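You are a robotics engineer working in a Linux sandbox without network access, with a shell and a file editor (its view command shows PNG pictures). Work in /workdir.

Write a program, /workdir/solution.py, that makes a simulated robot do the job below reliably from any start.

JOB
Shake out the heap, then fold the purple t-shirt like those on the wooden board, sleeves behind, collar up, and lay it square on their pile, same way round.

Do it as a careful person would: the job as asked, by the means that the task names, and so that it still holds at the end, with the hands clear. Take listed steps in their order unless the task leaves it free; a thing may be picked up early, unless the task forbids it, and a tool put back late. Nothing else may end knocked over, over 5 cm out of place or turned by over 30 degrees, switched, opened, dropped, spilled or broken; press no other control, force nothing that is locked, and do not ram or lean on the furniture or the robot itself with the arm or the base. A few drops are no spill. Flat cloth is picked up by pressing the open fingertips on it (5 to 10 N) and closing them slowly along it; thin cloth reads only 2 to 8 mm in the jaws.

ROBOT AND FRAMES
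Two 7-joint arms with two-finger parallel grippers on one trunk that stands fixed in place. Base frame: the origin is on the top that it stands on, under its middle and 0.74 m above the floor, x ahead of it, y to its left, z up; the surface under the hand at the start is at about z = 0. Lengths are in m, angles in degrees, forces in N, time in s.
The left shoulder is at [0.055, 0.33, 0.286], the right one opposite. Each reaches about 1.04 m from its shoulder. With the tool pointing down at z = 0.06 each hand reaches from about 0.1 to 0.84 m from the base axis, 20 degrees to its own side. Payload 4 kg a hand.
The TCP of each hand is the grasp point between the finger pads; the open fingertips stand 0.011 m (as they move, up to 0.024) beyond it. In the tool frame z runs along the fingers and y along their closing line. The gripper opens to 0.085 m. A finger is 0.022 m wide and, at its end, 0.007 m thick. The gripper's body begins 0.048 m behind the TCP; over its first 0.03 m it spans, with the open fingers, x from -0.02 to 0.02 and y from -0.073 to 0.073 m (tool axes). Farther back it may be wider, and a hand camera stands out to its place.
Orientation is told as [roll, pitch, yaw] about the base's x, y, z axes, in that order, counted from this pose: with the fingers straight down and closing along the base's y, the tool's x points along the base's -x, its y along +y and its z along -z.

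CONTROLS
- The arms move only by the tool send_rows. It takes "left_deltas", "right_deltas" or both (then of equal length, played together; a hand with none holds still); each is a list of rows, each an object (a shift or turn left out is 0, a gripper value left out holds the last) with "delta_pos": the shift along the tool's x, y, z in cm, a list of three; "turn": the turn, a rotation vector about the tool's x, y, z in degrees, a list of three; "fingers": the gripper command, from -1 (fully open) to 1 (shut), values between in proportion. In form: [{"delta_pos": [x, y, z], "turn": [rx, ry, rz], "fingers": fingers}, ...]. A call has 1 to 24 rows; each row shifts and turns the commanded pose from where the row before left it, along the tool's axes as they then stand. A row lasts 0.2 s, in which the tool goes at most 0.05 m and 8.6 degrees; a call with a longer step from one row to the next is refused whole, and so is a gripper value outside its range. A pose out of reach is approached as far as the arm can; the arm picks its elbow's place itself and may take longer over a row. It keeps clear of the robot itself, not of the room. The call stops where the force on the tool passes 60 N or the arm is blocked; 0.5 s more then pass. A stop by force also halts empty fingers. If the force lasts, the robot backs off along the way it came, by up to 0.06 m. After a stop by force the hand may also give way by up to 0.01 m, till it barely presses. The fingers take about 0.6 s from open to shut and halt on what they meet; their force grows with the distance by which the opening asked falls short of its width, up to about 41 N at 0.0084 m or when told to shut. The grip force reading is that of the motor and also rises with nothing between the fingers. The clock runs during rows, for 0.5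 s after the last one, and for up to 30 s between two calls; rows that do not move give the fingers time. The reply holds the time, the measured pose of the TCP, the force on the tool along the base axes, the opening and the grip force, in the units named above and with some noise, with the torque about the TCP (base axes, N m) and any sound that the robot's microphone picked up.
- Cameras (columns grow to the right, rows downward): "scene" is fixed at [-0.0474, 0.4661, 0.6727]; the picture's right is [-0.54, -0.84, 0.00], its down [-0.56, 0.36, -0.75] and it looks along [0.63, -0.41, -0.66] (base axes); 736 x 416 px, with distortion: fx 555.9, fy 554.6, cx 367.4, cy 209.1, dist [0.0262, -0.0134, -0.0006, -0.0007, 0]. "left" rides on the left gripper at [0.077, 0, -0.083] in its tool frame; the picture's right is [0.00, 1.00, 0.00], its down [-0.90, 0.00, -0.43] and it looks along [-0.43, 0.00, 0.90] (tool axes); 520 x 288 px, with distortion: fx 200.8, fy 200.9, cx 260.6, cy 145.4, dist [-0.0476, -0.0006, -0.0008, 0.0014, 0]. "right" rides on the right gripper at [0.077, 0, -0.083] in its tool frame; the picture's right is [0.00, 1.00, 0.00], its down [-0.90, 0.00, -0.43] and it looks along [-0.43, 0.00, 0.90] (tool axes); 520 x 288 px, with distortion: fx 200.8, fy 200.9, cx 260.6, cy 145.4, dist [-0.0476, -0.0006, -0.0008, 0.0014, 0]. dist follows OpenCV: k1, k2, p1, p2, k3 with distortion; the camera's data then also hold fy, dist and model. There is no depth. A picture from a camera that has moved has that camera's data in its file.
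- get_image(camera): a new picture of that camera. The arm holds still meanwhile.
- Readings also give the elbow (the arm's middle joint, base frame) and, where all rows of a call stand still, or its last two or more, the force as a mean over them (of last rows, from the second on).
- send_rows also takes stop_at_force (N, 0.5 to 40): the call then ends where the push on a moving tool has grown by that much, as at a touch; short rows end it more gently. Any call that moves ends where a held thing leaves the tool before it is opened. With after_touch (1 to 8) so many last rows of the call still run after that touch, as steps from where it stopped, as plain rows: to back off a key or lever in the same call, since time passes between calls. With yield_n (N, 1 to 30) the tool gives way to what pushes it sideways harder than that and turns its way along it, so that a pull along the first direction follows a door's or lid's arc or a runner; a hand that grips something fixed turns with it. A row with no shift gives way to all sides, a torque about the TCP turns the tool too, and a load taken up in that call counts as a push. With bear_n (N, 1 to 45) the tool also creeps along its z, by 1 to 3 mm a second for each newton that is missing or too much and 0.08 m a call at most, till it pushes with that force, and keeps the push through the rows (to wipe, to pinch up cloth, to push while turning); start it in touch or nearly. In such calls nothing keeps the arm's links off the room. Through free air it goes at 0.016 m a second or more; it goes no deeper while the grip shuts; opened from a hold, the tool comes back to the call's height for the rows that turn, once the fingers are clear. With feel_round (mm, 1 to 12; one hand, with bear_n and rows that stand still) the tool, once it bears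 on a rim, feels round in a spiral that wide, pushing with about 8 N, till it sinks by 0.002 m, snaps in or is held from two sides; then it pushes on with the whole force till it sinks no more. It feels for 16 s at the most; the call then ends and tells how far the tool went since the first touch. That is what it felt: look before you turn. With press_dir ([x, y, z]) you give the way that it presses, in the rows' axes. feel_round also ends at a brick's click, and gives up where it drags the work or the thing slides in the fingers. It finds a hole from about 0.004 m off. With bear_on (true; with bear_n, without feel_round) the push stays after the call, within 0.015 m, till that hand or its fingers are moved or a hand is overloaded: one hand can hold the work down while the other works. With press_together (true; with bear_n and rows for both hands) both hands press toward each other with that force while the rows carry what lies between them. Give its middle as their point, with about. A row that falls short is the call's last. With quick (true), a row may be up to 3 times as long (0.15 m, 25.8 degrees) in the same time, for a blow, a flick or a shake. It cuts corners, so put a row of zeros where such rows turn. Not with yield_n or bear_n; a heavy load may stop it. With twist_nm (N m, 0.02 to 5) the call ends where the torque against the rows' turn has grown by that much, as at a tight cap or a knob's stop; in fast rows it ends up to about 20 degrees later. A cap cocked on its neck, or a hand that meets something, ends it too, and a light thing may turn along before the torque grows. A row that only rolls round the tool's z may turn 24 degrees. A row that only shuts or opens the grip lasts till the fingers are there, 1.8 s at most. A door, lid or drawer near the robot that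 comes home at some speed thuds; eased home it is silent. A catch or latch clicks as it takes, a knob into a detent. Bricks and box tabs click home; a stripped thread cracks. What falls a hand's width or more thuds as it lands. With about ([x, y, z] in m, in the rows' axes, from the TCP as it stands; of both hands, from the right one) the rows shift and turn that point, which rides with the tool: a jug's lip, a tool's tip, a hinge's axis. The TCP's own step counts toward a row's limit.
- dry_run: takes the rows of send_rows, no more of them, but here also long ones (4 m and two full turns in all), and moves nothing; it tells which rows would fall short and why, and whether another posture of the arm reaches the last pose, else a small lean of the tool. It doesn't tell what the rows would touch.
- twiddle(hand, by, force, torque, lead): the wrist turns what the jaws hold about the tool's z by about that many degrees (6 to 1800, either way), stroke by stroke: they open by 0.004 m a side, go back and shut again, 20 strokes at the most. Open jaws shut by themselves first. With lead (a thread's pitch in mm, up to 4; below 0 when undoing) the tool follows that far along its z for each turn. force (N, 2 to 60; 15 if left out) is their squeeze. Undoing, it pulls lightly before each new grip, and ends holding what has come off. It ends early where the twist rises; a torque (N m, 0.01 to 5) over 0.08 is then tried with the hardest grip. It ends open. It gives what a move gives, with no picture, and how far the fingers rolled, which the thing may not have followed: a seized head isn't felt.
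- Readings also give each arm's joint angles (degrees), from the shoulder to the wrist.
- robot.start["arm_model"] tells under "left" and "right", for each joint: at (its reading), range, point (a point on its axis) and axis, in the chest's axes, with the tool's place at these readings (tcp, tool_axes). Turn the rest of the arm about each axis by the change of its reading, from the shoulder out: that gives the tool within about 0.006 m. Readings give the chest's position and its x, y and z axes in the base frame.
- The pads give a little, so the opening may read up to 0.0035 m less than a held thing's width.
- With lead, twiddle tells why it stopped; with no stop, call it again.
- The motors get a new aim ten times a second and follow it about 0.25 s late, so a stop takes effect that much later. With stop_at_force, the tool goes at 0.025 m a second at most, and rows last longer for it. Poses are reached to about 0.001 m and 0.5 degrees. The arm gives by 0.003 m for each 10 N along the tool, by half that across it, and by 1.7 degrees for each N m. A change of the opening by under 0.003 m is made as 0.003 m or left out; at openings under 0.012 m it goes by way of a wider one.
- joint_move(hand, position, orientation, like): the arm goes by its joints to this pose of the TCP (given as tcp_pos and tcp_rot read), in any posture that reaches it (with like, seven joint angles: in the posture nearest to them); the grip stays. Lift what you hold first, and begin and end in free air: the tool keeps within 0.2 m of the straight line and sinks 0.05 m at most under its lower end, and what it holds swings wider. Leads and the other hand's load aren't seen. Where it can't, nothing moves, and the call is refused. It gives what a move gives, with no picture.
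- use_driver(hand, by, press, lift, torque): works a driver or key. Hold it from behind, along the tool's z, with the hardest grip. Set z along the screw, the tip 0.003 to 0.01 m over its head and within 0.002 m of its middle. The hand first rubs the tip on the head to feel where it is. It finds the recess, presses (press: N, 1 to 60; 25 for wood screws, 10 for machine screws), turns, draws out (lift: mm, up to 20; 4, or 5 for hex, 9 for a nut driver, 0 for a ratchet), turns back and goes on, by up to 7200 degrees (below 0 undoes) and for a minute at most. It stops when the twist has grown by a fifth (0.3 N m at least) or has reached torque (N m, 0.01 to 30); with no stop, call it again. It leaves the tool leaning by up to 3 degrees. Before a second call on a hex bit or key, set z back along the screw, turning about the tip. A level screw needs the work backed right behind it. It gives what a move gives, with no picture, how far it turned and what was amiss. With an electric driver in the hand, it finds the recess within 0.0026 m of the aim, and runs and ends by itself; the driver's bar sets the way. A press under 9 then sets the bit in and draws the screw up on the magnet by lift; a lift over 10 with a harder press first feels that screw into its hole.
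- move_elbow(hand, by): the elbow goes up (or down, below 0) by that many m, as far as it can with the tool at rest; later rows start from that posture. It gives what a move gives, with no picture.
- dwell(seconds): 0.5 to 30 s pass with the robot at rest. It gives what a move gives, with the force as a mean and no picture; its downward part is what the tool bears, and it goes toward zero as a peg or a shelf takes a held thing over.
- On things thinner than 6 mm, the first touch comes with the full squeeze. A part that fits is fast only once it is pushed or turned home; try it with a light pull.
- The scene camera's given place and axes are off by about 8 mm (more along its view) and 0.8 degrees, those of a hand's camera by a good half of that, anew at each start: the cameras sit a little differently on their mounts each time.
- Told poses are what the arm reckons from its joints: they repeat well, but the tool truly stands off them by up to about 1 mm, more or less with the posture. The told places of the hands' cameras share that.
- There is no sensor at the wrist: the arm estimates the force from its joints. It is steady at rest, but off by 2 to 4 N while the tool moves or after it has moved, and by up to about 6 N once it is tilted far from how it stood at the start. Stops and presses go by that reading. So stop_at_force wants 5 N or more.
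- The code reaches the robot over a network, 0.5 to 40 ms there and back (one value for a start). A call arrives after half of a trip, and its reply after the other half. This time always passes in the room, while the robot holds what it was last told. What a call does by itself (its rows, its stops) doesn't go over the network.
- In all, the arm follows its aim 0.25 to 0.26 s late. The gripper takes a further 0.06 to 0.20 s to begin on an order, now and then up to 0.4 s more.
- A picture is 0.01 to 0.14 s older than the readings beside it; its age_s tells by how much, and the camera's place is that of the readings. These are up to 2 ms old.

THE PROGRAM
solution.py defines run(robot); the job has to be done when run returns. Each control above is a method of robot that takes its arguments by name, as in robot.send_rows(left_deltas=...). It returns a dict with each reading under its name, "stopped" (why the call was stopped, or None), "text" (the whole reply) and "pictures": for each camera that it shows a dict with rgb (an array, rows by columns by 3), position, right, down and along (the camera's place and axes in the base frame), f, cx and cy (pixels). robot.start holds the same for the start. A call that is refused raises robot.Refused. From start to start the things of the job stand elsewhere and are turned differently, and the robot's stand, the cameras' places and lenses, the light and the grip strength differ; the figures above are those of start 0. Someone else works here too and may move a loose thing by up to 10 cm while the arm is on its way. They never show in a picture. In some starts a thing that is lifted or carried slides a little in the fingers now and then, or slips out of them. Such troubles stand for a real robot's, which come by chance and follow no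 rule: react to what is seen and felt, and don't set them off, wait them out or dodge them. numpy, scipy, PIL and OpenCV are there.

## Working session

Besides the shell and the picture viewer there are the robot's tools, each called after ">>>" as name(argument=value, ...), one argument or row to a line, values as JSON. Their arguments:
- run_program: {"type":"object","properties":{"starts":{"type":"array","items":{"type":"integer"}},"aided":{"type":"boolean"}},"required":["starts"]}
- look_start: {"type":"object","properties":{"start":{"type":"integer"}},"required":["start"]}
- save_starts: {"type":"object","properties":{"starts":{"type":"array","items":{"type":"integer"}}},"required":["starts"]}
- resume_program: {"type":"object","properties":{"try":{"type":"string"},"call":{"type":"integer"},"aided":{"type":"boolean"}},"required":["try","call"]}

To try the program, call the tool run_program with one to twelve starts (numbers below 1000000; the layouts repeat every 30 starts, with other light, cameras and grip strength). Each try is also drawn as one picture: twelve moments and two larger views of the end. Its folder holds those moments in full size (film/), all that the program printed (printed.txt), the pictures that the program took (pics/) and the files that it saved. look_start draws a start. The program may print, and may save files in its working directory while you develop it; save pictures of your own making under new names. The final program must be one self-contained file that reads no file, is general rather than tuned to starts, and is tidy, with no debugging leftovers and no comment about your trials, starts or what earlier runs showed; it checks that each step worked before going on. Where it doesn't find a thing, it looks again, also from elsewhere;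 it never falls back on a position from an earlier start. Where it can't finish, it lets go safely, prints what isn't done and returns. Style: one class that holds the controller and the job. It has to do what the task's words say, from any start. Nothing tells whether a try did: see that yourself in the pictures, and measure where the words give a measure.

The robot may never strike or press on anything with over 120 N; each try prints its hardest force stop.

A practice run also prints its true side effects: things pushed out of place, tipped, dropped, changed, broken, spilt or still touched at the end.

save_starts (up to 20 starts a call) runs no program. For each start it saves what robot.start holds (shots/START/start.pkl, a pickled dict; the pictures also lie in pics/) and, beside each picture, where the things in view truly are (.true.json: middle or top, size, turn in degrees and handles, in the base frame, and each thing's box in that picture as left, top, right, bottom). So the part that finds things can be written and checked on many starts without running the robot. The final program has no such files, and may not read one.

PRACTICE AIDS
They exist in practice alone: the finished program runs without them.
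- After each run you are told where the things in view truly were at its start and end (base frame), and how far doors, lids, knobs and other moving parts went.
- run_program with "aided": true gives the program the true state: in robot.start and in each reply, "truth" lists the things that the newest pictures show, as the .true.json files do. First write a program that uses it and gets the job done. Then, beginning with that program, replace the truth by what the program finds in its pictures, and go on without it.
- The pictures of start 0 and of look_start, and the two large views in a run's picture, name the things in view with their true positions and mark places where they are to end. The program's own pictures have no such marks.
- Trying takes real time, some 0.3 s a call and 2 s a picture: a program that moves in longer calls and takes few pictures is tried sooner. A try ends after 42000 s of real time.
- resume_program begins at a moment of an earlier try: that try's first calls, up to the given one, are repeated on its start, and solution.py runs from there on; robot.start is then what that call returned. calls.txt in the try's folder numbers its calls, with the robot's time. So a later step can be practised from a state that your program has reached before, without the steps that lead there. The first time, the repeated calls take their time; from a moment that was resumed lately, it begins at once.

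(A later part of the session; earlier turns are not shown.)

```bash
cd /workdir && cat src/00* src/10* | head -700
```

```text
"""Shake out a t-shirt, fold it and lay it on the pile, with two arms that stand in a corner.

Places are in the table's frame: the base frame turned so that x points at the right wall and y at
the left wall. Lengths are in m, angles in degrees. A hand's pose is the place of its shut fingertips
and the rotation matrix of the tool.
"""
from collections import namedtuple
from contextlib import suppress

import cv2
import numpy as np
from scipy import linalg, ndimage
from scipy.spatial import KDTree
from scipy.spatial.transform import Rotation

HANDS = ("left", "right")
OTHER = {"left": "right", "right": "left"}
X, Y, UP = np.eye(3)
TOOL_AT_REST = np.diag([-1.0, 1.0, -1.0])
ROW_TIME, MAX_ROWS, FULL_OPENING, TIP = 0.2, 24, 0.085, 0.024
CAMERA_PLACE = np.array([0.077, 0.0, -0.083 - TIP])
CAMERA_ALONG, CAMERA_UP = np.array([-0.43, 0.0, 0.90]), np.array([0.90, 0.0, 0.43])
# Balls (place in the tool frame, radius) that cover the fingers, the gripper and its cameras.
HAND_BALLS = np.array([
    [0, 0, -0.005, 0.018], [0, 0.04, -0.055, 0.026], [0, -0.04, -0.055, 0.026],
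    [0, 0, -0.105, 0.042], [0.077, 0, -0.088, 0.024], [0.06, 0.025, -0.155, 0.026],
    [0.06, -0.025, -0.155, 0.026], [0, 0, -0.17, 0.04], [0, 0, -0.24, 0.04]])
# Capsules (two ends, radius) that cover the robot's camera mast.
MAST = np.array([[0, 0, 0, 0, 0, 0.06, 0.05], [0.03, 0.03, 0.1, -0.06, -0.06, 0.1, 0.035],
                 [0, 0, 0.1, -0.118, -0.118, 0.73, 0.025],
                 [-0.118, -0.118, 0.73, -0.118, -0.118, 0.865, 0.025],
                 [-0.11, -0.052, 0.845, -0.066, -0.096, 0.85, 0.045]])
SHELF_DEPTH, SHELF_HEIGHT, PINBOARD_DEPTH = 0.20, 0.865, 0.015
MARGIN, FREE_KNOTS, JOINT_SPEED = 0.03, 12, 55.0
# Nearer than this to the ends of its joints' ranges, an arm swings its elbow by itself.
JOINT_ROOM = np.array([26, 16, 26, 16, 26, 16, 28])
CELL = 0.002
WOOD = np.array([1.26, 1.0, 0.68])
THINNEST, THICKEST, PILE_TOP = 0.0008, 0.02, 0.047
# The folded shirt's size; the open shirt's length, and how far below the collar its print is.
FOLDED_LENGTH, FOLDED_WIDTH, SHIRT_LENGTH, PRINT_DEPTH = 0.362, 0.284, 0.65, 0.255
# The last fold's way over the pile: the offset from its end (toward the collar, to the left, up),
# the turn and the slope of the held edge, and the two tolerances.
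PILE_LAY = [((0.012, -0.04, 0.475), -3, -1.5, 0.008, 60), ((0.012, -0.145, 0.37), -6, -1.5, 0.003, 55),
            ((0.012, -0.27, 0.245), -6, -1.5, 0.002, 55), ((0.006, -0.16, 0.18), -2.5, -1, 0.002, 45),
            ((0.002, -0.06, 0.1), 0, 0, 0.002, 30), ((0, 0, 0.02), 0, 0, 0.0015, 20)]
# The job is begun anew so many times at most, and not after this time.
ROUNDS, PATIENCE = 20, 1300
# For the hands that look: the camera's place, and the azimuth of the picture's top.
WHOLE_VIEW = {"left": (np.array([0.15, 0.32, 0.55]), -5), "right": (np.array([0.3, 0.08, 0.55]), 95)}
END_VIEW, HEM_VIEW = {"left": (np.array([0.14, 0.29, 0.45]), -5)}, {"left": (np.array([0.13, 0.15, 0.5]), 43)}
# Where an empty hand is out of the other's way, and the azimuth of its camera there.
ASIDE = {"left": ((-0.35, 0, 0.45), 0), "right": ((0.02, -0.38, 0.45), 220)}
# The corners of the table's working space (up to the walls) and of its side with the pile.
WORK_SIDE, PILE_SIDE = ((-0.3, -0.2), (0.9, 0.9)), ((-0.45, -0.95), (0.35, -0.03))

# Where a hand's shut fingertips are to go and how the tool is to stand, with the tolerances of the
# place, of the closing line's azimuth (spin) and slope (tilt), and of the fingers' direction (lean).
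# hang is the length of the cloth below the hand; the way to a free goal is the planner's choice.
# beyond is how far an edge that both hands hold straight reaches past this one.
Goal = namedtuple("Goal", "p R shift spin tilt lean hang free beyond",
                  defaults=(0.001, 2.0, 1.0, 2.0, 0.0, False, 0.0))
# A thing seen from above: the places of its cells, its outline (anticlockwise, a point each CELL),
# which points of the outline are in plain sight, and the cells of paler colours and of dark creases.
Shape = namedtuple("Shape", "cells line plain marks creases")
# A folded shirt: its middle, the way to its collar, its length, its width and its outline.
Packet = namedtuple("Packet", "middle up length width line", defaults=(None,))


class Setback(Exception):
    """A step did not work; the job goes on from what is seen next."""


class Miss(Setback):
    """A step did not begin; nothing has changed, so it can be tried again."""


def unit(v):
    v = np.asarray(v, float)
    return v / np.maximum(np.linalg.norm(v, axis=-1, keepdims=True), 1e-12)


def toward(azimuth, elevation=0.0):
    a, e = np.radians([azimuth, elevation])
    return np.array([np.cos(a) * np.cos(e), np.sin(a) * np.cos(e), np.sin(e)])


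def azimuth(v):
    return float(np.degrees(np.arctan2(v[1], v[0])))


def at(p, z):
    """The place over p at the height z."""
    return np.array([p[0], p[1], z], float)


def turn(vector):
    """The rotation matrices of rotation vectors in degrees."""
    v = np.asarray(vector, float)
    return Rotation.from_rotvec(v.reshape(-1, 3), degrees=True).as_matrix().reshape(v.shape + (3,))


def turn_of(R):
    """The rotation vectors in degrees of rotation matrices."""
    w = np.stack([R[..., 2, 1] - R[..., 1, 2], R[..., 0, 2] - R[..., 2, 0],
                  R[..., 1, 0] - R[..., 0, 1]], -1) / 2
    cosine = (R[..., 0, 0] + R[..., 1, 1] + R[..., 2, 2] - 1) / 2
    return unit(w) * np.degrees(np.arctan2(np.linalg.norm(w, axis=-1), cosine))[..., None]


def frame(z, x):
    """The rotation with this z axis and its x axis as near to x as may be."""
    z = unit(z)
    x = unit(x - z * np.dot(x, z))
    return np.stack([x, np.cross(z, x), z], 1)


def down(camera_side, lean=0.0, lean_to=0.0):
    """The tool pointing down, its camera toward an azimuth, the fingers leant toward another."""
    return turn(lean * toward(lean_to - 90)) @ frame(-UP, toward(camera_side))


def looking(place, target, picture_up):
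    """The pose that sets a hand's camera at a place and aims it at a target."""
    place = np.asarray(place, float)
    R = frame(target - place, picture_up) @ frame(CAMERA_ALONG, CAMERA_UP).T
    return place - R @ CAMERA_PLACE, R


def tip_setback(opening):
    """How far the fingertips draw back along the tool as they open."""
    return 0.057 * (1 - np.sqrt(1 - ((opening / 2 - 0.0062) / 0.057) ** 2))


def below(values, limit):
    return np.maximum(limit - values, 0)


def crowding(gaps, comfort):
    """The fault of gaps: slight below the comfortable width, grave below the margin."""
    return below(gaps, MARGIN) / 0.007 + below(gaps, comfort) / 0.08


def project(picture, points):
    """The pixels of points; those that the camera cannot see land far outside the picture."""
    d = np.asarray(points, float) - picture["position"]
    depth = d @ picture["along"]
    x, y = (d @ picture[k] / np.maximum(depth, 1e-3) for k in ("right", "down"))
    k1, k2, p1, p2, k3 = picture["dist"]
    r2 = x * x + y * y
    gain = 1 + r2 * (k1 + r2 * (k2 + r2 * k3))
    u = picture["f"] * (x * gain + 2 * p1 * x * y + p2 * (r2 + 2 * x * x)) + picture["cx"]
    v = picture["fy"] * (y * gain + p1 * (r2 + 2 * y * y) + 2 * p2 * x * y) + picture["cy"]
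    widest = 1.6 * (picture["cx"] ** 2 + picture["cy"] ** 2) / picture["f"] ** 2
    return np.where(((depth < 0.01) | (r2 > widest))[..., None], -1e4, np.stack([u, v], -1))


def rays(picture, pixels):
    pixels = np.asarray(pixels, float)
    K = np.array([[picture["f"], 0, picture["cx"]], [0, picture["fy"], picture["cy"]], [0, 0, 1]])
    n = cv2.undistortPoints(pixels.reshape(-1, 1, 2), K, np.array(picture["dist"], float))
    n = n.reshape(pixels.shape)
    return unit(n[..., :1] * picture["right"] + n[..., 1:] * picture["down"] + picture["along"])


def on_level(picture, pixels, z):
    """Where the rays of pixels meet the level plane at the height z."""
    d = rays(picture, pixels)
    return picture["position"] + d * ((z - picture["position"][2]) / d[..., 2])[..., None]


def sample(picture, values, points):
    """Per-pixel values as seen at a 2D array of points; NaN outside the picture."""
    uv = project(picture, points).astype(np.float32)
    return cv2.remap(values.astype(np.float32), uv[..., 0], uv[..., 1], cv2.INTER_LINEAR,
                     borderValue=(np.nan,) * 4)


def purple(picture):
    r, g, b = cv2.split(cv2.GaussianBlur(picture["rgb"].astype(np.float32), (0, 0), 0.8) + 4)
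    return (b > 1.1 * g) & (b > 0.885 * r) & (r > 1.04 * g) & (b > 22)


def pink(picture):
    r, g, b = cv2.split(cv2.GaussianBlur(picture["rgb"].astype(np.float32), (0, 0), 0.8) + 4)
    return (r > 1.25 * g) & (b > 0.855 * g) & (b < 0.885 * r) & (g > 60)


def resampled(line, step):
    arc = np.r_[0, np.cumsum(np.linalg.norm(np.diff(line, axis=0), axis=1))]
    return np.stack([np.interp(np.arange(0, arc[-1], step), arc, column) for column in line.T], 1)


def subdivided(path, parts):
    """A path without its first point, each of its steps cut in parts."""
    return np.linspace(path[:-1], path[1:], parts + 1, axis=1)[:, 1:].reshape(-1, path.shape[1])


def later(tracks, count):
    """Tracks without their first knots."""
    return [{key: values[count:] for key, values in track.items()} for track in tracks]


def disc(radius):
    return cv2.getStructuringElement(cv2.MORPH_ELLIPSE, (2 * int(radius / CELL) + 1,) * 2)


def left_of(v):
    return np.cross(UP, v)


class ShirtFolder:
    """The controller of both arms and the job."""

    def __init__(self, robot):
        self.robot = robot
        self.reading = robot.start
        self.random = np.random.default_rng(0)
        self.to_table, self.gains = np.eye(3), dict.fromkeys(HANDS, 1.0)
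        self.mount_errors = {hand: self.mount_error(hand) for hand in HANDS}
        self.free = {hand: self.free_pixels(hand) for hand in HANDS}
        self.to_table, self.walls = self.find_corner()
        self.gains = {hand: self.white_balance(hand) for hand in HANDS}
        self.arms = {hand: self.arm_model(hand) for hand in HANDS}
        self.aim = {hand: self.pose(hand) for hand in HANDS}
        self.floor = 0.17
        self.route = None
        self.holders, self.stopped = set(), set()
        self.tip_side, self.by_end = None, False
        self.deeper = 0.0
        self.complaints = []

    # ---------------------------------------------------------------- kinematics

    def arm_model(self, hand):
        start = self.robot.start
        model = start["arm_model"][hand]
        axes = np.array(start["chest axes"]) @ self.to_table.T
        origin = self.to_table @ start["chest position"]
        axis = unit(model["axis"] @ axes)
        tool = np.array(model["tool_axes"]) @ axes
        return dict(at=np.array(model["at"]), range=np.array(model["range"]), axis=axis,
                    cross=np.array([np.cross(np.eye(3), a) for a in axis]),
                    point=model["point"] @ axes + origin, tool=frame(tool[2], tool[0]),
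                    tip=model["tcp"] @ axes + origin + TIP * tool[2])

    def forward(self, hand, q):
        """For n postures: the fingertips, the tool's axes, the joints' points and the Jacobian."""
        arm, n = self.arms[hand], len(q)
        angle = np.radians(q - arm["at"])[:, :, None, None]
        K = arm["cross"]
        turns = np.eye(3) + np.sin(angle) * K + (1 - np.cos(angle)) * (K @ K)
        R, shift = np.tile(np.eye(3), (n, 1, 1)), np.zeros((n, 3))
        points, axes = np.empty((2, n, 7, 3))
        for i in range(7):
            points[:, i], axes[:, i] = R @ arm["point"][i] + shift, R @ arm["axis"][i]
            R = R @ turns[:, i]
            shift = points[:, i] - R @ arm["point"][i]
        tip = R @ arm["tip"] + shift
        return tip, R @ arm["tool"], points, np.dstack([np.cross(axes, tip[:, None] - points), axes])

    def follow(self, hand, q, p, R, turning, steps):
        """Postures near q that come close to poses; turning weighs the rotation against the place."""
        limits = self.arms[hand]["range"]
        weight = np.repeat([1.0, turning], 3)
        for _ in range(steps):
            tip, tool, _, J = self.forward(hand, q)
            error = np.hstack([p - tip, np.radians(turn_of(R @ tool.transpose(0, 2, 1)))]) * weight
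            J = J * weight
            gram = J.transpose(0, 2, 1) @ J + 2e-4 * np.eye(6)
            dq = np.degrees(J @ np.linalg.solve(gram, error[..., None]))[..., 0]
            q = q + dq * np.minimum(1, 30 / (np.abs(dq).max(1, keepdims=True) + 1e-9))
            q = np.clip(q, limits[:, 0] + 3, limits[:, 1] - 3)
        return q

    @staticmethod
    def ball_gaps(a, b):
        """The gap from each ball (place, radius) of a to the nearest one of b, in n scenes."""
        square = ((a[..., :3] ** 2).sum(-1)[:, :, None] + (b[..., :3] ** 2).sum(-1)[:, None]
                  - 2 * a[..., :3] @ b[..., :3].transpose(0, 2, 1))
        return (np.sqrt(np.abs(square)) - b[:, None, :, 3]).min(2) - a[..., 3]

    @staticmethod
    def post_gaps(balls):
        """The gaps of balls to the camera mast between the arms."""
        start, run = MAST[:, :3], MAST[:, 3:6] - MAST[:, :3]
        offset = balls[:, :, None, :3] - start
        share = np.clip((offset * run).sum(-1) / (run * run).sum(-1), 0, 1)
        gaps = np.linalg.norm(offset - share[..., None] * run, axis=-1) - MAST[:, 6]
        return gaps.min(2) - balls[..., 3]

    def arm_terms(self, hand, q, track):
        """For n postures and their goals: weighted faults, the flaw (over 1: unfit), the balls that
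        cover the arm, and the joint motion that only swings the elbow."""
        tip, tool, points, J = self.forward(hand, q)
        shoulder, elbow, wrist = points[:, 1], points[:, 3], points[:, 5]
        centres = [shoulder * [1, 1, k] for k in (0.2, 0.45, 0.72)]
        centres += [shoulder + (elbow - shoulder) * k for k in (0, 0.2, 0.4, 0.6, 0.8)]
        centres += [elbow + J[:, 3, 3:] * k for k in (-0.02, 0.02)]
        centres += [elbow + (wrist - elbow) * k for k in (0.25, 0.5, 0.75, 1)]
        gripper = tip[:, None] + (HAND_BALLS[:, :3] - TIP * UP) @ tool.transpose(0, 2, 1)
        radii = np.r_[[0.05] * 3, 0.06, [0.05] * 4, [0.06] * 2, [0.045] * 4, HAND_BALLS[:, 3]]
        balls = np.dstack([np.hstack([np.stack(centres, 1), gripper]), np.tile(radii, (len(q), 1))])
        x, y, z, r = np.moveaxis(balls[:, 4:], 2, 0)
        shelf = np.hypot(below(x, self.walls[0] - SHELF_DEPTH), below(z, SHELF_HEIGHT))
        pinboard = PINBOARD_DEPTH * np.clip(z / 0.1 - 1, 0, 1)
        gaps = np.hstack([np.minimum(shelf, self.walls[0] - x - pinboard) - r, self.walls[1] - y - r,
                          self.post_gaps(balls[:, 4:]) - 0.012 * (track["floor"] > 0),
                          np.delete(z - r, 10, 1) + 0.015,
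                          self.ball_gaps(balls[:, 13:], balls[:, :7]) - 0.01])
        limits = self.arms[hand]["range"]
        ends = np.minimum(q - limits[:, 0], limits[:, 1] - q)
        swing = np.stack([(-1) ** i * np.linalg.det(np.delete(J, i, 1)) for i in range(7)], 1)
        sines, cosines = np.sin(np.radians(q)), np.cos(np.radians(q))
        faults = np.hstack([
            (tip - track["p"]) * track["p_weight"],
            ((tool - track["R"])[:, :, 1:] * track["R_weight"]).reshape(-1, 6),
            crowding(gaps, 0.07), below(ends, JOINT_ROOM) / 3 + below(ends, 40) / 25,
            q[:, 2:3] / 75 + (q[:, 2:3] / 105) ** 5, q[:, 4:5] / 75, below(q[:, 5:6], 25) / 30,
            below(z - r, track["floor"] - 0.04) / 0.01,
            below(-tool[:, 2, 2:], -0.1) * (track["hang"] > 0) / 0.08,
            below(np.hypot(sines[:, [1, 5, 1]], np.c_[cosines[:, [2, 4]], sines[:, 5]]), 0.65) / 0.06,
            below(q[:, 3:4], 38) / 4])
        flaw = np.maximum(np.abs(faults[:, :9]).max(1) / 3.5,
                          below(np.minimum(gaps.min(1), ends.min(1) / 500), MARGIN) / (MARGIN - 0.006))
        return faults, flaw, balls, unit(swing)

    def pair_terms(self, left, right, tracks):
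        """Weighted faults of the arms' balls against each other and the cloth, and the flaw."""
        gaps = self.ball_gaps(left[:, 4:], right[:, 4:])
        columns = np.hstack([self.ball_gaps(left[:, 8:], right[:, :4]),
                             self.ball_gaps(right[:, 8:], left[:, :4])])
        gaps = np.hstack([gaps, columns])
        hangs, beyond = ([track[key] for track in tracks] for key in ("hang", "beyond"))
        a = np.where(hangs[0] > 0, left[:, 14, :3], right[:, 14, :3])
        b = np.where(hangs[1] > 0, right[:, 14, :3], a)
        edge, hang = unit(b - a), np.maximum(*hangs)
        a, b = a - edge * beyond[0], b + edge * beyond[1]
        cloth = np.stack([a + (b - a) * across - UP * (0.1 + below(0.1, hang) * depth)
                          for across in (0, 0.25, 0.5, 0.75, 1) for depth in (0.05, 0.35, 0.7, 1)], 1)
        cloth = np.dstack([cloth[..., :2], np.maximum(cloth[..., 2], 0), cloth[..., 0] * 0 + 0.04])
        brush = np.minimum(self.ball_gaps(cloth, np.hstack([left[:, :14], right[:, :14]])),
                           self.post_gaps(cloth))
        stretch = (np.linalg.norm(left[:, 14, :3] - right[:, 14, :3], axis=1, keepdims=True)
                   - np.linalg.norm(tracks[0]["p"] - tracks[1]["p"], axis=1, keepdims=True))
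        square = np.stack([UP / 0.05 + 0 * edge] + [unit(arm[:, i, :3] - arm[:, j, :3]) / 0.2
                          for arm in (left, right) for i, j in ((15, 16), (14, 17))], 1)
        faults = np.hstack([crowding(gaps - 0.01, 0.11), below(brush, 0.02) * (hang > 0) / 0.015,
                            np.maximum(stretch / 0.002, -stretch / 0.015) * (np.minimum(*hangs) > 0),
                            (square @ edge[..., None])[..., 0] * (beyond[0] > 0)])
        return faults, below(gaps.min(1), MARGIN) / (MARGIN - 0.006)

    # ---------------------------------------------------------------- planning

    def tracks(self, stages):
        """Each hand's goals spread over knots, and the number of knots in each stage.

        A hand without a goal in a stage goes where it must to make room for the other; a hand that
        holds cloth takes the nearer of the two rolls that give its goal's closing line.
        """
        lasts = {hand: Goal(*self.aim[hand], None) for hand in HANDS}
        knots, counts = {hand: [] for hand in HANDS}, []
        for stage in stages:
            count = max(FREE_KNOTS if goal.free else int(np.linalg.norm(goal.p - lasts[h].p) / 0.045) + 1
                        for h, goal in stage.items())
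            counts.append(count)
            for hand in HANDS:
                last, goal = lasts[hand], stage.get(hand)
                if goal is None:
                    goal = Goal(last.p, last.R, 1e3, 1e6, 1e6, 1e6, free=True)
                if goal.hang and goal.R[:, 0] @ last.R[:, 0] < 0:
                    goal = goal._replace(R=goal.R * [-1, -1, 1])
                before = goal if last.shift is None or goal.free else last
                ends = [np.r_[np.ones(3) * g.shift, np.radians([g.spin, g.spin, g.tilt] + [g.lean] * 3)]
                        for g in (before, goal)]
                rotation = Rotation.from_matrix(goal.R @ last.R.T).as_rotvec(degrees=True)
                for share in np.arange(1, count + 1) / count:
                    between = goal.free and (share < 1 or hand not in stage)
                    weight = (not between) / (ends[0] + (ends[1] - ends[0]) * share)
                    height = self.aim[hand][0][2] + 0.04 * len(knots[hand])
                    knots[hand].append(dict(
                        p=last.p + (goal.p - last.p) * share, R=turn(rotation * share) @ last.R,
                        p_weight=weight[:3], R_weight=weight[3:].reshape(2, 3).T, hang=[goal.hang],
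                        beyond=[goal.beyond],
                        floor=[min(self.floor, height) * between], free=[goal.free],
                        slack=[min(goal.spin, goal.lean, goal.tilt), goal.spin, goal.lean]))
                lasts[hand] = goal
        return [{key: np.array([knot[key] for knot in knots[hand]]) for key in knots[hand][0]}
                for hand in HANDS], counts

    def guesses(self, hand, track, counts, may_flip, n=48):
        """n rough joint paths along a track, and for each whether the tool is rolled half a turn."""
        rnd, q = self.random, np.tile(self.joints(hand), (n, 1))
        flip = np.where(may_flip & (rnd.random(n) < 0.5), -1, 1)
        roll = np.stack([flip, flip, np.ones(n)], 1)[:, None]
        noise = rnd.normal(0, 1, (n, 3)) * rnd.random((n, 1))
        path = []
        for end, count in zip(np.cumsum(counts), counts):
            tilt, spin, lean = np.minimum(track["slack"][end - 1], 50)
            offset = turn(noise * [(tilt + lean) / 2, (tilt + lean) / 2, spin])
            if not track["p_weight"][end - 1].any():
                path += [q] * count
            elif track["free"][end - 1, 0]:
                seeds = q + rnd.normal(0, 1, (n, 7)) * rnd.uniform(0, 70, (n, 1))
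                seeds[::2, [2, 4]] *= 0.25
                goal = self.follow(hand, seeds, track["p"][end - 1],
                                   offset @ track["R"][end - 1] * roll, 0.3, 16)
                bow = rnd.normal(0, 1, (n, 7)) * rnd.uniform(0, 20, (n, 1))
                path += [q + (goal - q) * s + bow * np.sin(np.pi * s)
                         for s in np.arange(1, count + 1) / count]
            else:
                for k in range(end - count, end):
                    q = self.follow(hand, q, track["p"][k], offset @ track["R"][k] * roll,
                                    0.3 / (1 + tilt / 8), 2)
                    path.append(q)
            q = path[-1]
        return np.stack(path, 1), roll

    def path_terms(self, Q, tracks):
        """For n paths (n, knots, 14): the faults and flaws at each knot, and the elbows' swings."""
        n, count = Q.shape[:2]
        tracks = [{k: np.concatenate([v] * n) for k, v in track.items()} for track in tracks]
        q = Q.reshape(-1, 2, 7)
        faults, flaws, balls, swings = zip(*[self.arm_terms(hand, q[:, i], tracks[i])
                                             for i, hand in enumerate(HANDS)])
        pair, flaw = self.pair_terms(*balls, tracks)
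        return (np.hstack([*faults, pair]).reshape(n, count, -1),
                np.max([*flaws, flaw], 0).reshape(n, count), np.stack(swings, 1).reshape(n, count, 2, 7))

    def refine(self, Q, tracks, slip=12.0):
        """Bend a path till it meets its goals, keeps clear, and needs no swing of the elbows.

        Rows only steer the tool, and the arm follows them with the least joint motion; so only a
        path without such swings is the one that the arm takes. Gives the path, its cost and flaw.
        """
        count, now = len(Q), np.hstack([self.joints(hand) for hand in HANDS])
        steps = np.eye(count) - np.eye(count, k=-1)
        smooth = steps.T @ steps / 14 ** 2 + np.diff(steps, axis=0).T @ np.diff(steps, axis=0) / 12 ** 2
        smooth = np.kron(smooth, np.diag(np.tile([1, 1, 1, 1, 0.8, 0.8, 0.5], 2)))
        nudges = np.vstack([np.zeros(14), 0.02 * np.eye(14)])[:, None]
        knot, arm = np.arange(count)[:, None], np.arange(2)

        def measure(Q, faults, swings, slip):
            step = (steps @ (Q - now)).reshape(count, 2, 7)
            mean = (swings + np.vstack([swings[:1], swings[:-1]])) / 2
            drift, offset = (mean * step).sum(2), (Q - now).ravel()
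            cost = (faults ** 2).sum() + (drift ** 2).sum() / slip ** 2 + offset @ smooth @ offset
            return cost, step, mean, drift

        for _ in range(40):
            slip = max(0.2, slip * 0.7)
            faults, _, swings = self.path_terms(Q + nudges, tracks)
            cost, step, mean, drift = measure(Q, faults[0], swings[0], slip)
            J = (faults[1:] - faults[0]).transpose(1, 0, 2) / 0.02
            bend = (swings[1:] - swings[0]) / 0.02
            D = np.zeros((count, 2, count, 2, 7))
            for lag, sign in ((1, -1), (0, 1)):
                there = np.maximum(knot[:, 0] - lag, 0)
                part = np.einsum("ajkai,kai->kaj", bend.reshape(2, 7, count, 2, 7)[:, :, there], step)
                D[knot, arm, there[:, None], arm] += part / 2 + sign * mean * (knot >= lag)[..., None]
            D = D.reshape(2 * count, -1) / slip
            H = smooth + D.T @ D + linalg.block_diag(*(J @ J.transpose(0, 2, 1)))
            g = (smooth @ (Q - now).ravel() + D.T @ drift.ravel() / slip
                 + (J @ faults[0][..., None]).ravel())
            bands = np.array([np.pad(np.diagonal(H, -k), (0, k)) for k in range(min(42, len(H)))])
            trials = []
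            for damping in (0.002, 0.02, 0.2, 2, 20):
                damped = np.vstack([bands[0] + damping, bands[1:]])
                trials.append(Q - linalg.solveh_banded(damped, g, lower=True).reshape(Q.shape))
            faults, flaws, swings = self.path_terms(np.array(trials), tracks)
            results = [measure(t, f, s, slip) for t, f, s in zip(trials, faults, swings)]
            best = int(np.argmin([result[0] for result in results]))
            Q, gain = trials[best], 1 - results[best][0] / cost
            if slip == 0.2 and gain < 0.012:
                break
        return Q, results[best][0], self.rehearse(Q, tracks)

    def rehearse(self, Q, tracks):
        """The worst flaw on the paths that the arms take if their tools follow Q."""
        taken = []
        for hand, path in zip(HANDS, np.hsplit(Q, 2)):
            q = self.joints(hand)[None]
            poses = self.forward(hand, subdivided(np.vstack([q, path]), 3))
            taken.append([q := self.follow(hand, q, p, R, 0.3, 2) for p, R in zip(*poses[:2])])
        taken = np.dstack(taken)[:, 0]
        tracks = [{key: np.repeat(values, 3, 0) for key, values in track.items()} for track in tracks]
        for track in tracks:
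            for key in ("p_weight", "R_weight"):
                track[key][np.arange(len(taken)) % 3 < 2] = 0
        return max(self.path_terms(taken[None], tracks)[1][0, 2:].max(), np.abs(taken[2::3] - Q).max() / 12)

    def plan(self, stages, flips=(), attempts=14):
        """Set the route: a joint path of both arms through stages (goals for one hand or both).

        The hands among flips may stand rolled by half a turn against their goals.
        """
        tracks, counts = self.tracks(stages)
        choices = []
        for hand, track in zip(HANDS, tracks):
            Q, roll = self.guesses(hand, track, counts, hand in flips)
            many = {k: np.concatenate([v] * len(Q)) for k, v in track.items()}
            many["R"] = (track["R"] * roll[:, None]).reshape(-1, 3, 3)
            faults, _, balls, _ = self.arm_terms(hand, Q.reshape(-1, 7), many)
            faults, balls = faults.reshape(len(Q), -1), balls.reshape(len(Q), len(Q[0]), -1, 4)
            moves = np.diff(Q, axis=1, prepend=np.tile(self.joints(hand), (len(Q), 1, 1)))
            cost = 4 * np.log1p(faults ** 2 / 4).sum(1) + (moves ** 2).sum((1, 2)) / 14 ** 2
            choices.append([(cost[i], Q[i], {**track, "R": track["R"] * roll[i]}, balls[i])
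                            for i in np.argsort(cost)[:attempts]])
        pairs = [(a, b) for a in choices[0] for b in choices[1]]
        costs = [a[0] + b[0] + 4 * np.log1p(self.pair_terms(a[3], b[3], tracks)[0] ** 2 / 4).sum()
                 for a, b in pairs]
        costs, results = np.reshape(costs, (attempts, attempts)), []
        while len(results) < attempts:
            i, j = np.unravel_index(costs.argmin(), costs.shape)
            a, b = choices[0][i], choices[1][j]
            Q, cost, flaw = self.refine(np.hstack([a[1], b[1]]), [a[2], b[2]])
            twisted = np.clip(np.abs(Q[-1, [2, 9]]).max() / 150, 0.6, 0.9)
            results.append((max(flaw, twisted), cost, Q, [a[2], b[2]]))
            costs[i] *= 2
            costs[:, j] *= 2
            flaw, cost, Q, tracks = min(results, key=lambda result: result[:2])
            if flaw < 0.6 + 0.022 * len(results):
                break
        if flaw > 1:
            raise Miss("there is no room for a move")
        self.route = Q, tracks, counts
```

```bash
cd /workdir && cat src/20_move.py src/30_see.py
```

```text
    # ---------------------------------------------------------------- motion

    def joints(self, hand):
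        return np.array(self.reading[hand + "_joint angles"], float)

    def pose(self, hand):
        R = Rotation.from_euler("xyz", self.reading[hand + "_tcp_rot"], degrees=True).as_matrix()
        R = self.to_table @ R @ TOOL_AT_REST
        return self.to_table @ self.reading[hand + "_tcp_pos"] + TIP * R[:, 2], R

    def holds(self, hand, least=THINNEST):
        return least < self.reading[hand + "_grip_width"] < THICKEST

    def send(self, rows, openings=None, **options):
        """Send one pose a row for each hand, with openings (one, or one a row). True if all ran."""
        for first in range(0, len(next(iter(rows.values()))), MAX_ROWS):
            deltas = {}
            for hand, poses in rows.items():
                deltas[hand + "_deltas"] = chunk = []
                for i, (p, R) in list(enumerate(poses))[first:first + MAX_ROWS]:
                    p0, R0 = self.aim[hand]
                    shift = p - p0 - TIP * (R - R0)[:, 2]
                    chunk.append({"delta_pos": (100 * R0.T @ shift).tolist(),
                                  "turn": turn_of(R0.T @ R).tolist()})
                    if openings and hand in openings:
                        opening = np.broadcast_to(openings[hand], len(poses))[i]
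                        chunk[-1]["fingers"] = float(np.clip(1 - 2 * opening / FULL_OPENING, -1, 1))
                    self.aim[hand] = p, R
            try:
                self.reading = self.robot.send_rows(**deltas, **options)
            except self.robot.Refused as refusal:
                self.reading = {**self.reading, "stopped": str(refusal)}
            if self.reading["stopped"] or "out of reach" in self.reading["text"]:
                self.aim.update({hand: self.pose(hand) for hand in rows})
                self.stopped |= set(rows)
                return False
        return True

    def settle(self, hand):
        """Tell a hand in free air its pose anew: after a stop, what it aims at is only roughly known."""
        p, R = (self.to_table.T @ part for part in self.aim[hand])
        angles = Rotation.from_matrix(R @ TOOL_AT_REST).as_euler("xyz", degrees=True)
        with suppress(self.robot.Refused):
            self.reading = self.robot.joint_move(hand=hand, position=(p - TIP * R[:, 2]).tolist(),
                                                 orientation=angles.tolist(), like=self.joints(hand).tolist())
            self.stopped.discard(hand)

    def check(self, all_ran):
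        if not all_ran:
            raise Setback("a move was cut short: %s" % (self.reading["stopped"] or "out of reach"))
        if not all(self.holds(hand) for hand in self.holders):
            raise Setback("the shirt has slipped")

    def move(self, poses, speed=0.22, spin=40.0, ease=0.0, least=0.0, openings=None):
        """Take hands through poses in step; ease is the time to get up to speed, least each leg's."""
        knots = {h: [self.aim[h]] + list(path) for h, path in poses.items()}
        legs = {h: [(b[0] - a[0], turn_of(b[1] @ a[1].T)) for a, b in zip(path, path[1:])]
                for h, path in knots.items()}
        lasts = np.max([[max(np.linalg.norm(d) / speed, np.linalg.norm(w) / spin, 1e-4)
                         for d, w in path] for path in legs.values()], 0)
        lasts = np.maximum(lasts, least)
        times = np.r_[0, np.cumsum(lasts)]
        pace = np.convolve(np.ones(int(np.ceil(times[-1] / ROW_TIME))),
                           np.ones(1 + int(round(ease / ROW_TIME))))
        rows = {h: [] for h in poses}
        for time in np.cumsum(pace) / pace.sum() * times[-1]:
            k = min(np.searchsorted(times, time) - 1, len(lasts) - 1)
            share = (time - times[k]) / lasts[k]
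            for h in poses:
                (p, R), (d, w) = knots[h][k], legs[h][k]
                rows[h].append((p + d * share, turn(w * share) @ R))
        self.check(self.send(rows, openings, **({"quick": True} if speed > 0.225 or spin > 42 else {})))

    def play(self, stages=None, speed=0.35, spin=80.0, ease=0.2, openings=None):
        """Run the next stages of the route (or all), mending it where the arms have strayed."""
        Q, tracks, counts = self.route
        left = sum(counts[:stages])
        while left:
            now = np.hstack([self.joints(hand) for hand in HANDS])
            if self.rehearse(Q, tracks) > 0.9:
                Q, _, flaw = self.refine(Q, tracks, 3.0)
                if flaw > 1.15:
                    raise (Setback if self.holders else Miss)("the arms have strayed from their way")
            dense = np.vstack([now, subdivided(np.vstack([now, Q[:left]]), 2)])
            poses = {hand: self.forward(hand, q)[:2] for hand, q in zip(HANDS, np.hsplit(dense, 2))}
            lasts = [np.abs(np.diff(dense, axis=0)).max(1) / JOINT_SPEED]
            for P, R in poses.values():
                lasts += [np.linalg.norm(np.diff(P, axis=0), axis=1) / speed,
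                          np.linalg.norm(turn_of(R[1:] @ R[:-1].transpose(0, 2, 1)), axis=1) / spin]
            lasts = np.max(lasts, 0)
            calls = np.ceil(lasts.sum() / (MAX_ROWS * ROW_TIME - ease - 0.7))
            count = np.abs(lasts.cumsum()[1::2] - lasts.sum() / calls).argmin() + 1
            self.move({hand: list(zip(P, R))[1:2 * count + 1] for hand, (P, R) in poses.items()},
                      speed, spin, ease, lasts[:2 * count], openings)
            Q, tracks, left = Q[count:], later(tracks, count), left - count
        self.route = Q, tracks, counts[stages:]

    def skip(self):
        """Strike the next stage off the route, and give the posture at its end."""
        Q, tracks, (count, *counts) = self.route
        self.route = Q[count:], later(tracks, count), counts
        return Q[count - 1]

    def shake(self, times):
        """Run the next stage of the route quickly to and fro, and at last to its end."""
        now = np.hstack([self.joints(hand) for hand in HANDS])
        path = now + (self.skip() - now) * np.array([0.5, 1, 0.5, 0] * times + [0.4, 0.8, 1])[:, None]
        self.check(self.send({hand: list(zip(*self.forward(hand, q)[:2]))
                              for hand, q in zip(HANDS, np.hsplit(path, 2))}, quick=True))

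    def go(self, *stages, flips=(), **options):
        self.plan(stages, flips)
        self.play(**options)

    def keep(self, hand):
        """The goal of a hand that holds cloth about where it is."""
        return Goal(*self.aim[hand], 0.02, 30, 30, 30, self.aim[hand][0][2])

    def feel(self, hand, opening):
        """Lower the open fingertips till they touch, and give the place under the cloth there."""
        p, R = self.aim[hand]
        self.send({hand: [(at(p, z), R) for z in np.linspace(p[2], -0.005, 9)[1:]]}, stop_at_force=7)
        return self.pose(hand)[0] - R[:, 2] * tip_setback(opening) - 0.004 * UP

    def pinch(self, places, opening):
        """Press the open fingertips of hands down on places, and shut them slowly along the cloth."""
        widths = opening * np.array([1, 1, 1, 1, 1, 0.75, 0.5, 0.25, 0, 0, 0])
        rises = np.r_[0.018, 0.01, np.zeros(9)]
        poses = {}
        for hand, place in places.items():
            R = self.aim[hand][1]
            R = frame(np.cross(R[:, 0], at(R[:, 1], 0)), np.cross(at(R[:, 1], 0), R[:, 2]))
            lowest = place + (0.001 + 0.009 * abs(R[2, 0])) * UP
            poses[hand] = [(lowest + rise * UP + R[:, 2] * tip_setback(w), R @ turn(0.7 * (i % 2) * UP))
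                           for i, (rise, w) in enumerate(zip(rises, np.r_[opening, widths[:-1]]))]
        self.send(poses, {hand: widths for hand in places})
        if any(self.reading[hand + "_grip_width"] > THICKEST / 2 for hand in places):
            self.reading = self.robot.dwell(seconds=0.7)

    def let_go(self, hands, opening=0.03):
        self.holders -= set(hands)
        self.send({hand: [(self.aim[hand][0] + 2e-4 * (i % 2) * UP, self.aim[hand][1]) for i in range(3)]
                   for hand in hands}, {hand: opening for hand in hands})

    def draw_back(self, hands, way=0 * UP):
        """Let go, slide the fingers out from under the cloth and lift them."""
        self.let_go(hands, 0.025)
        with suppress(Setback):
            self.move({hand: [(self.aim[hand][0] + way + rise * UP, self.aim[hand][1])
                              for rise in (0.005, 0.07)] for hand in hands}, 0.15)

    # ---------------------------------------------------------------- vision

    def mount_error(self, hand):
        """How far a hand's camera sits off its told place, from where it sees the open fingers."""
        picture, (tip, R) = self.robot.start["pictures"][hand], self.pose(hand)
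        shade = np.log(cv2.GaussianBlur(picture["rgb"].max(2).astype(np.float32), (0, 0), 1) + 10)

        def rim(grown):
            half, end = 0.011 + grown, -0.013 + grown
            points = [(x, 0.0436, z) for x in (-half, half) for z in np.linspace(-0.046, -0.017, 8)]
            points += [(x, 0.0436, end) for x in np.linspace(-0.006, 0.006, 8)]
            points += [(0.011, y, end) for y in np.linspace(0.0445, 0.049, 4)]
            return tip + np.vstack([points, np.multiply(points, [1, -1, 1])]) @ R.T

        axes, error = np.array([picture[k] for k in ("right", "down", "along")]), np.zeros(3)
        for step, n in ((0.002, 9), (0.0004, 5)):
            trials = error + step * np.mgrid[-n:n + 1, -n:n + 1, -n:n + 1].reshape(3, -1).T
            outside, inside = (sample(picture, shade, rim(grown) - (trials @ axes)[:, None])
                               for grown in (0.0012, -0.0012))
            error = trials[np.nansum(np.clip(outside - inside, -0.3, 0.3), 1).argmax()]
        return error

    def free_pixels(self, hand):
        """The pixels of a hand's camera that the open fingers do not cover."""
        picture, (tip, R) = self.picture(hand, self.robot.start), self.pose(hand)
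        ways = rays(picture, np.dstack(np.indices(picture["rgb"].shape[:2])[::-1])) @ R
        origin, free = (picture["position"] - tip) @ R, True
        for x in np.linspace(-0.012, 0.02, 9):
            _, y, z = np.moveaxis(origin + ways * (x - origin[0]) / np.minimum(ways[..., :1], -1e-3), 2, 0)
            finger = (z < -0.011 - 5 * below(0.012, x)) & (abs(y) > 0.041) & (abs(y) < 0.049 - 0.3 * z)
            free &= ~finger & (z > -0.07)
        return free

    def picture(self, hand, reply=None):
        """A picture of a hand's camera, with the camera's true place and its axes in the table's frame."""
        picture = (reply or self.robot.get_image(camera=hand))["pictures"][hand]
        axes = {k: self.to_table @ picture[k] for k in ("right", "down", "along")}
        position = self.to_table @ picture["position"] + self.mount_errors[hand] @ list(axes.values())
        return dict(picture, **axes, position=position, hand=hand, rgb=picture["rgb"] * self.gains[hand])

    def find_corner(self):
        """The table's frame and the walls, from where the wood's colour ends in two lines."""
        pictures = [self.picture(hand, self.robot.start) for hand in HANDS]
        warmth = []
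        for picture in pictures:
            rgb = cv2.GaussianBlur(picture["rgb"].astype(np.float32), (0, 0), 1) + 2
            hidden = ndimage.binary_dilation(purple(picture) | (rgb.max(2) < 55), iterations=4)
            warmth.append(np.where(hidden, np.nan, np.log(rgb[..., 0] / rgb[..., 2])))
        across, along = np.arange(0.25, 0.9, 0.002), np.arange(-0.35, 0.9, 0.006)
        found = []
        for angle in np.arange(33.0, 58.0):
            axes, edges = turn(angle * UP), []
            for normal, side in (axes[:2], axes[1::-1]):
                points = across[:, None, None] * normal + along[:, None] * side
                maps = [sample(p, w, points) for p, w in zip(pictures, warmth)]
                drop = sum(np.clip(np.nan_to_num(m[:-6] - m[6:]), -0.15, 0.15).sum(1) for m in maps)
                edges.append((drop.max(), across[3 + drop.argmax()]))
            found.append((edges[0][0] + edges[1][0], angle, edges[0][1], edges[1][1]))
        _, angle, *walls = max(found)
        return turn(angle * UP), np.array(walls)

    def white_balance(self, hand):
        """The gains that take a camera's colour cast away, from how it sees the table's wood."""
        picture = self.picture(hand, self.robot.start)
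        x, y = np.meshgrid(*(np.linspace(0, wall - 0.02, 80) for wall in self.walls))
        bare = self.free[hand] & ~ndimage.binary_dilation(purple(picture), iterations=4)
        colours = np.where(bare[..., None], picture["rgb"] + 1.0, np.nan)
        wood = sample(picture, colours, np.dstack([x, y, 0 * x]))
        return np.nan_to_num(WOOD / np.nanmedian(wood / wood[..., 1:2], (0, 1)), nan=1.0).clip(0.75, 1.3)

    def shape(self, pictures, colour=purple, z=0.003, area=WORK_SIDE, slope=(0, 0)):
        """The largest patch of a colour within an area, or None. It is seen as lying in the plane that has
        the height z at the origin and this slope. Where pictures overlap, the nearer camera counts."""
        low, high = area[0], np.minimum(area[1], self.walls)
        x, y = np.meshgrid(np.arange(low[0], high[0], CELL), np.arange(low[1], high[1], CELL))
        places = np.dstack([x, y, z + slope[0] * x + slope[1] * y])
        layers = [np.dstack([colour(p), p["rgb"][..., 1], self.free[p["hand"]]]) for p in pictures]
        votes, green, voters = np.moveaxis(sum(
            np.nan_to_num(sample(p, values * values[..., 2:], places))
            / np.linalg.norm(places - p["position"], axis=2, keepdims=True) ** 8
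            for p, values in zip(pictures, layers)), 2, 0)
        coloured, green = ndimage.gaussian_filter(votes / (voters + 1e-6), 1) > 0.5, green / (voters + 1e-6)
        closed = cv2.morphologyEx(coloured.astype(np.uint8), cv2.MORPH_CLOSE, disc(0.008))
        labels, count = ndimage.label(closed)
        sizes = np.bincount(labels.ravel())[1:]
        if count == 0 or sizes.max() * CELL ** 2 < 0.002:
            return None
        mask = ndimage.binary_fill_holes(labels == sizes.argmax() + 1)
        cells = max(cv2.findContours(mask.astype(np.uint8), cv2.RETR_EXTERNAL, cv2.CHAIN_APPROX_NONE)[0],
                    key=len)[::-1, 0]
        line = ndimage.gaussian_filter1d(places[cells[:, 1], cells[:, 0]], 1.5, axis=0, mode="wrap")
        line = resampled(np.vstack([line, line[:1]]), CELL)
        hidden = ndimage.binary_dilation(voters == 0, iterations=3, border_value=1)
        i, j = np.round((line[:, :2] - low) / CELL).astype(int).T
        pale = ~coloured & ~hidden & (green > np.median(green[mask]))
        shade = np.log(ndimage.gaussian_filter(green, 1.1) + 5)
        dark = cv2.morphologyEx(shade, cv2.MORPH_BLACKHAT, disc(0.01))
        inside = ndimage.binary_erosion(mask, iterations=10)
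        bare = inside & ~ndimage.binary_dilation(pale & inside, iterations=8)
        return Shape(places[mask], line, ~hidden[j, i], places[pale & inside], places[bare & (dark > 0.14)])

    def seen_close(self, hand, place, shape):
        """A place on the shirt, set right by what the hand sees of the outline from just above it."""
        around = place[:2] - 0.15, place[:2] + 0.15
        close = self.shape([self.picture(hand)], z=shape.line[0, 2], area=around)
        near = close and close.line[close.plain & (np.linalg.norm(close.line - place, axis=1) < 0.07)]
        if close and len(near) > 15:
            shifts = 0.0015 * np.mgrid[-13:14, -13:14, 0:1].reshape(3, -1).T
            gaps = np.minimum(KDTree(shape.line).query(near - shifts[:, None])[0], 0.01).mean(1)
            best = (gaps + 0.04 * np.linalg.norm(shifts, axis=1)).argmin()
            if gaps[best] < 0.007:
                return place + shifts[best]
        raise Miss("the shirt is not where it was seen")

    @staticmethod
    def bends(shape, reach):
        """At each point of an outline: how far it turns within reach, and the way out of the shape."""
        n = int(reach / CELL)
        before = unit(shape.line - np.roll(shape.line, n, 0))
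        after = unit(np.roll(shape.line, -n, 0) - shape.line)
        angle = np.degrees(np.arctan2(np.cross(before, after)[:, 2], (before * after).sum(1)))
        return angle, -left_of(unit(before + after))

    def find_hem(self, shape):
        """The corners, each with its way out, of a near straight edge toward the robot that is as
        long as the hem; or None."""
        angle, outward = self.bends(shape, 0.04)
        a, b = ((shape.line @ toward(way) + angle / 4000).argmax() for way in (183, 272))
        between = (a + np.arange((b - a) % len(angle) + 1)) % len(angle)
        edge = shape.line[between] - shape.line[a]
        dents = edge @ left_of(unit(edge[-1]))
        plain = ndimage.minimum_filter1d(shape.plain, 41, mode="wrap")
        if (0.39 < np.linalg.norm(edge[-1]) < 0.51 and -0.065 < dents.min() and dents.max() < 0.03
                and angle[between].min() > -46 and all(35 < angle[i] < 130 and plain[i] for i in (a, b))):
            return [(shape.line[i], outward[i]) for i in (a, b)]
        return None

    @staticmethod
    def edge(shape, p, way):
        """Where a line from p leaves a shape for good."""
        spokes = shape.line - p
        near = np.abs(spokes @ left_of(way)) < 0.012
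        if not near.any():
            raise Setback("the shirt does not lie as it was laid")
        return p + way * (spokes[near] @ way).max()

    @staticmethod
    def reaches(line, packet):
        """How far an outline reaches toward each side of a packet: in strips along that side, and in all."""
        ways = [toward(azimuth(packet.up) + angle) for angle in (0, 180, 90, 270)]
        strips = [(offset, 0.012) for offset in np.linspace(-0.11, 0.11, 12)] + [(0, np.inf)]
        spokes = line - packet.middle
        return np.array([[np.max(spokes @ way, where=abs(spokes @ left_of(way) - offset) < half, initial=0)
                          for offset, half in strips] for way in ways])

    @staticmethod
    def find_print(shape, up):
        """The middle of the print across the shirt's chest and its way up (near to up), or None."""
        if len(shape.marks) * CELL ** 2 < 0.0025:
            return None
        across = np.linalg.eigh(np.cov(shape.marks.T))[1][:, -1]
        return at(shape.marks.mean(0), 0), left_of(across) * np.sign(left_of(across) @ up)

    def find_tip(self, shape, way=None, apart=0.0):
        """The end that sticks out most (or farthest one way), and its way out. It has room for a hand,
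        and is at least so far apart from the right one."""
        angle, outward = self.bends(shape, 0.05)
        spokes = shape.line - shape.cells.mean(0)
        score = angle / 4000 + (np.linalg.norm(spokes, axis=1) if way is None else spokes @ way)
        feet = [at(arm["point"][0], 0) for arm in self.arms.values()] + [MAST[0, :3]]
        fit = (KDTree(feet).query(shape.line)[0] > 0.13) & (shape.line[:, :2] < self.walls - 0.05).all(1)
        fit &= shape.plain & (np.linalg.norm(shape.line - self.aim["right"][0], axis=1) > apart)
        if not fit.any():
            raise Miss("no end of the shirt lies free")
        i = np.where(fit, score, -np.inf).argmax()
        return shape.line[i], outward[i]

    @staticmethod
    def measure_packet(shape):
        """The rectangle round a folded shirt; the collar is at the end whose corners are cut off."""
        line = shape.line
        axes = [toward(a) for a in np.arange(0, 90, 0.25)]
        side = min(axes, key=lambda u: np.ptp(line @ u) * np.ptp(line @ left_of(u)))
        up = max(side, left_of(side), key=lambda u: np.ptp(line @ u))
        along, across = line @ up, line @ left_of(up)
        middle = up * (along.max() + along.min()) / 2 + left_of(up) * (across.max() + across.min()) / 2
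        if (shape.cells.mean(0) - middle - 0.002 * X) @ up > 0:
            up = -up
        return Packet(at(middle, PILE_TOP), up, np.ptp(along), np.ptp(across), line)
```

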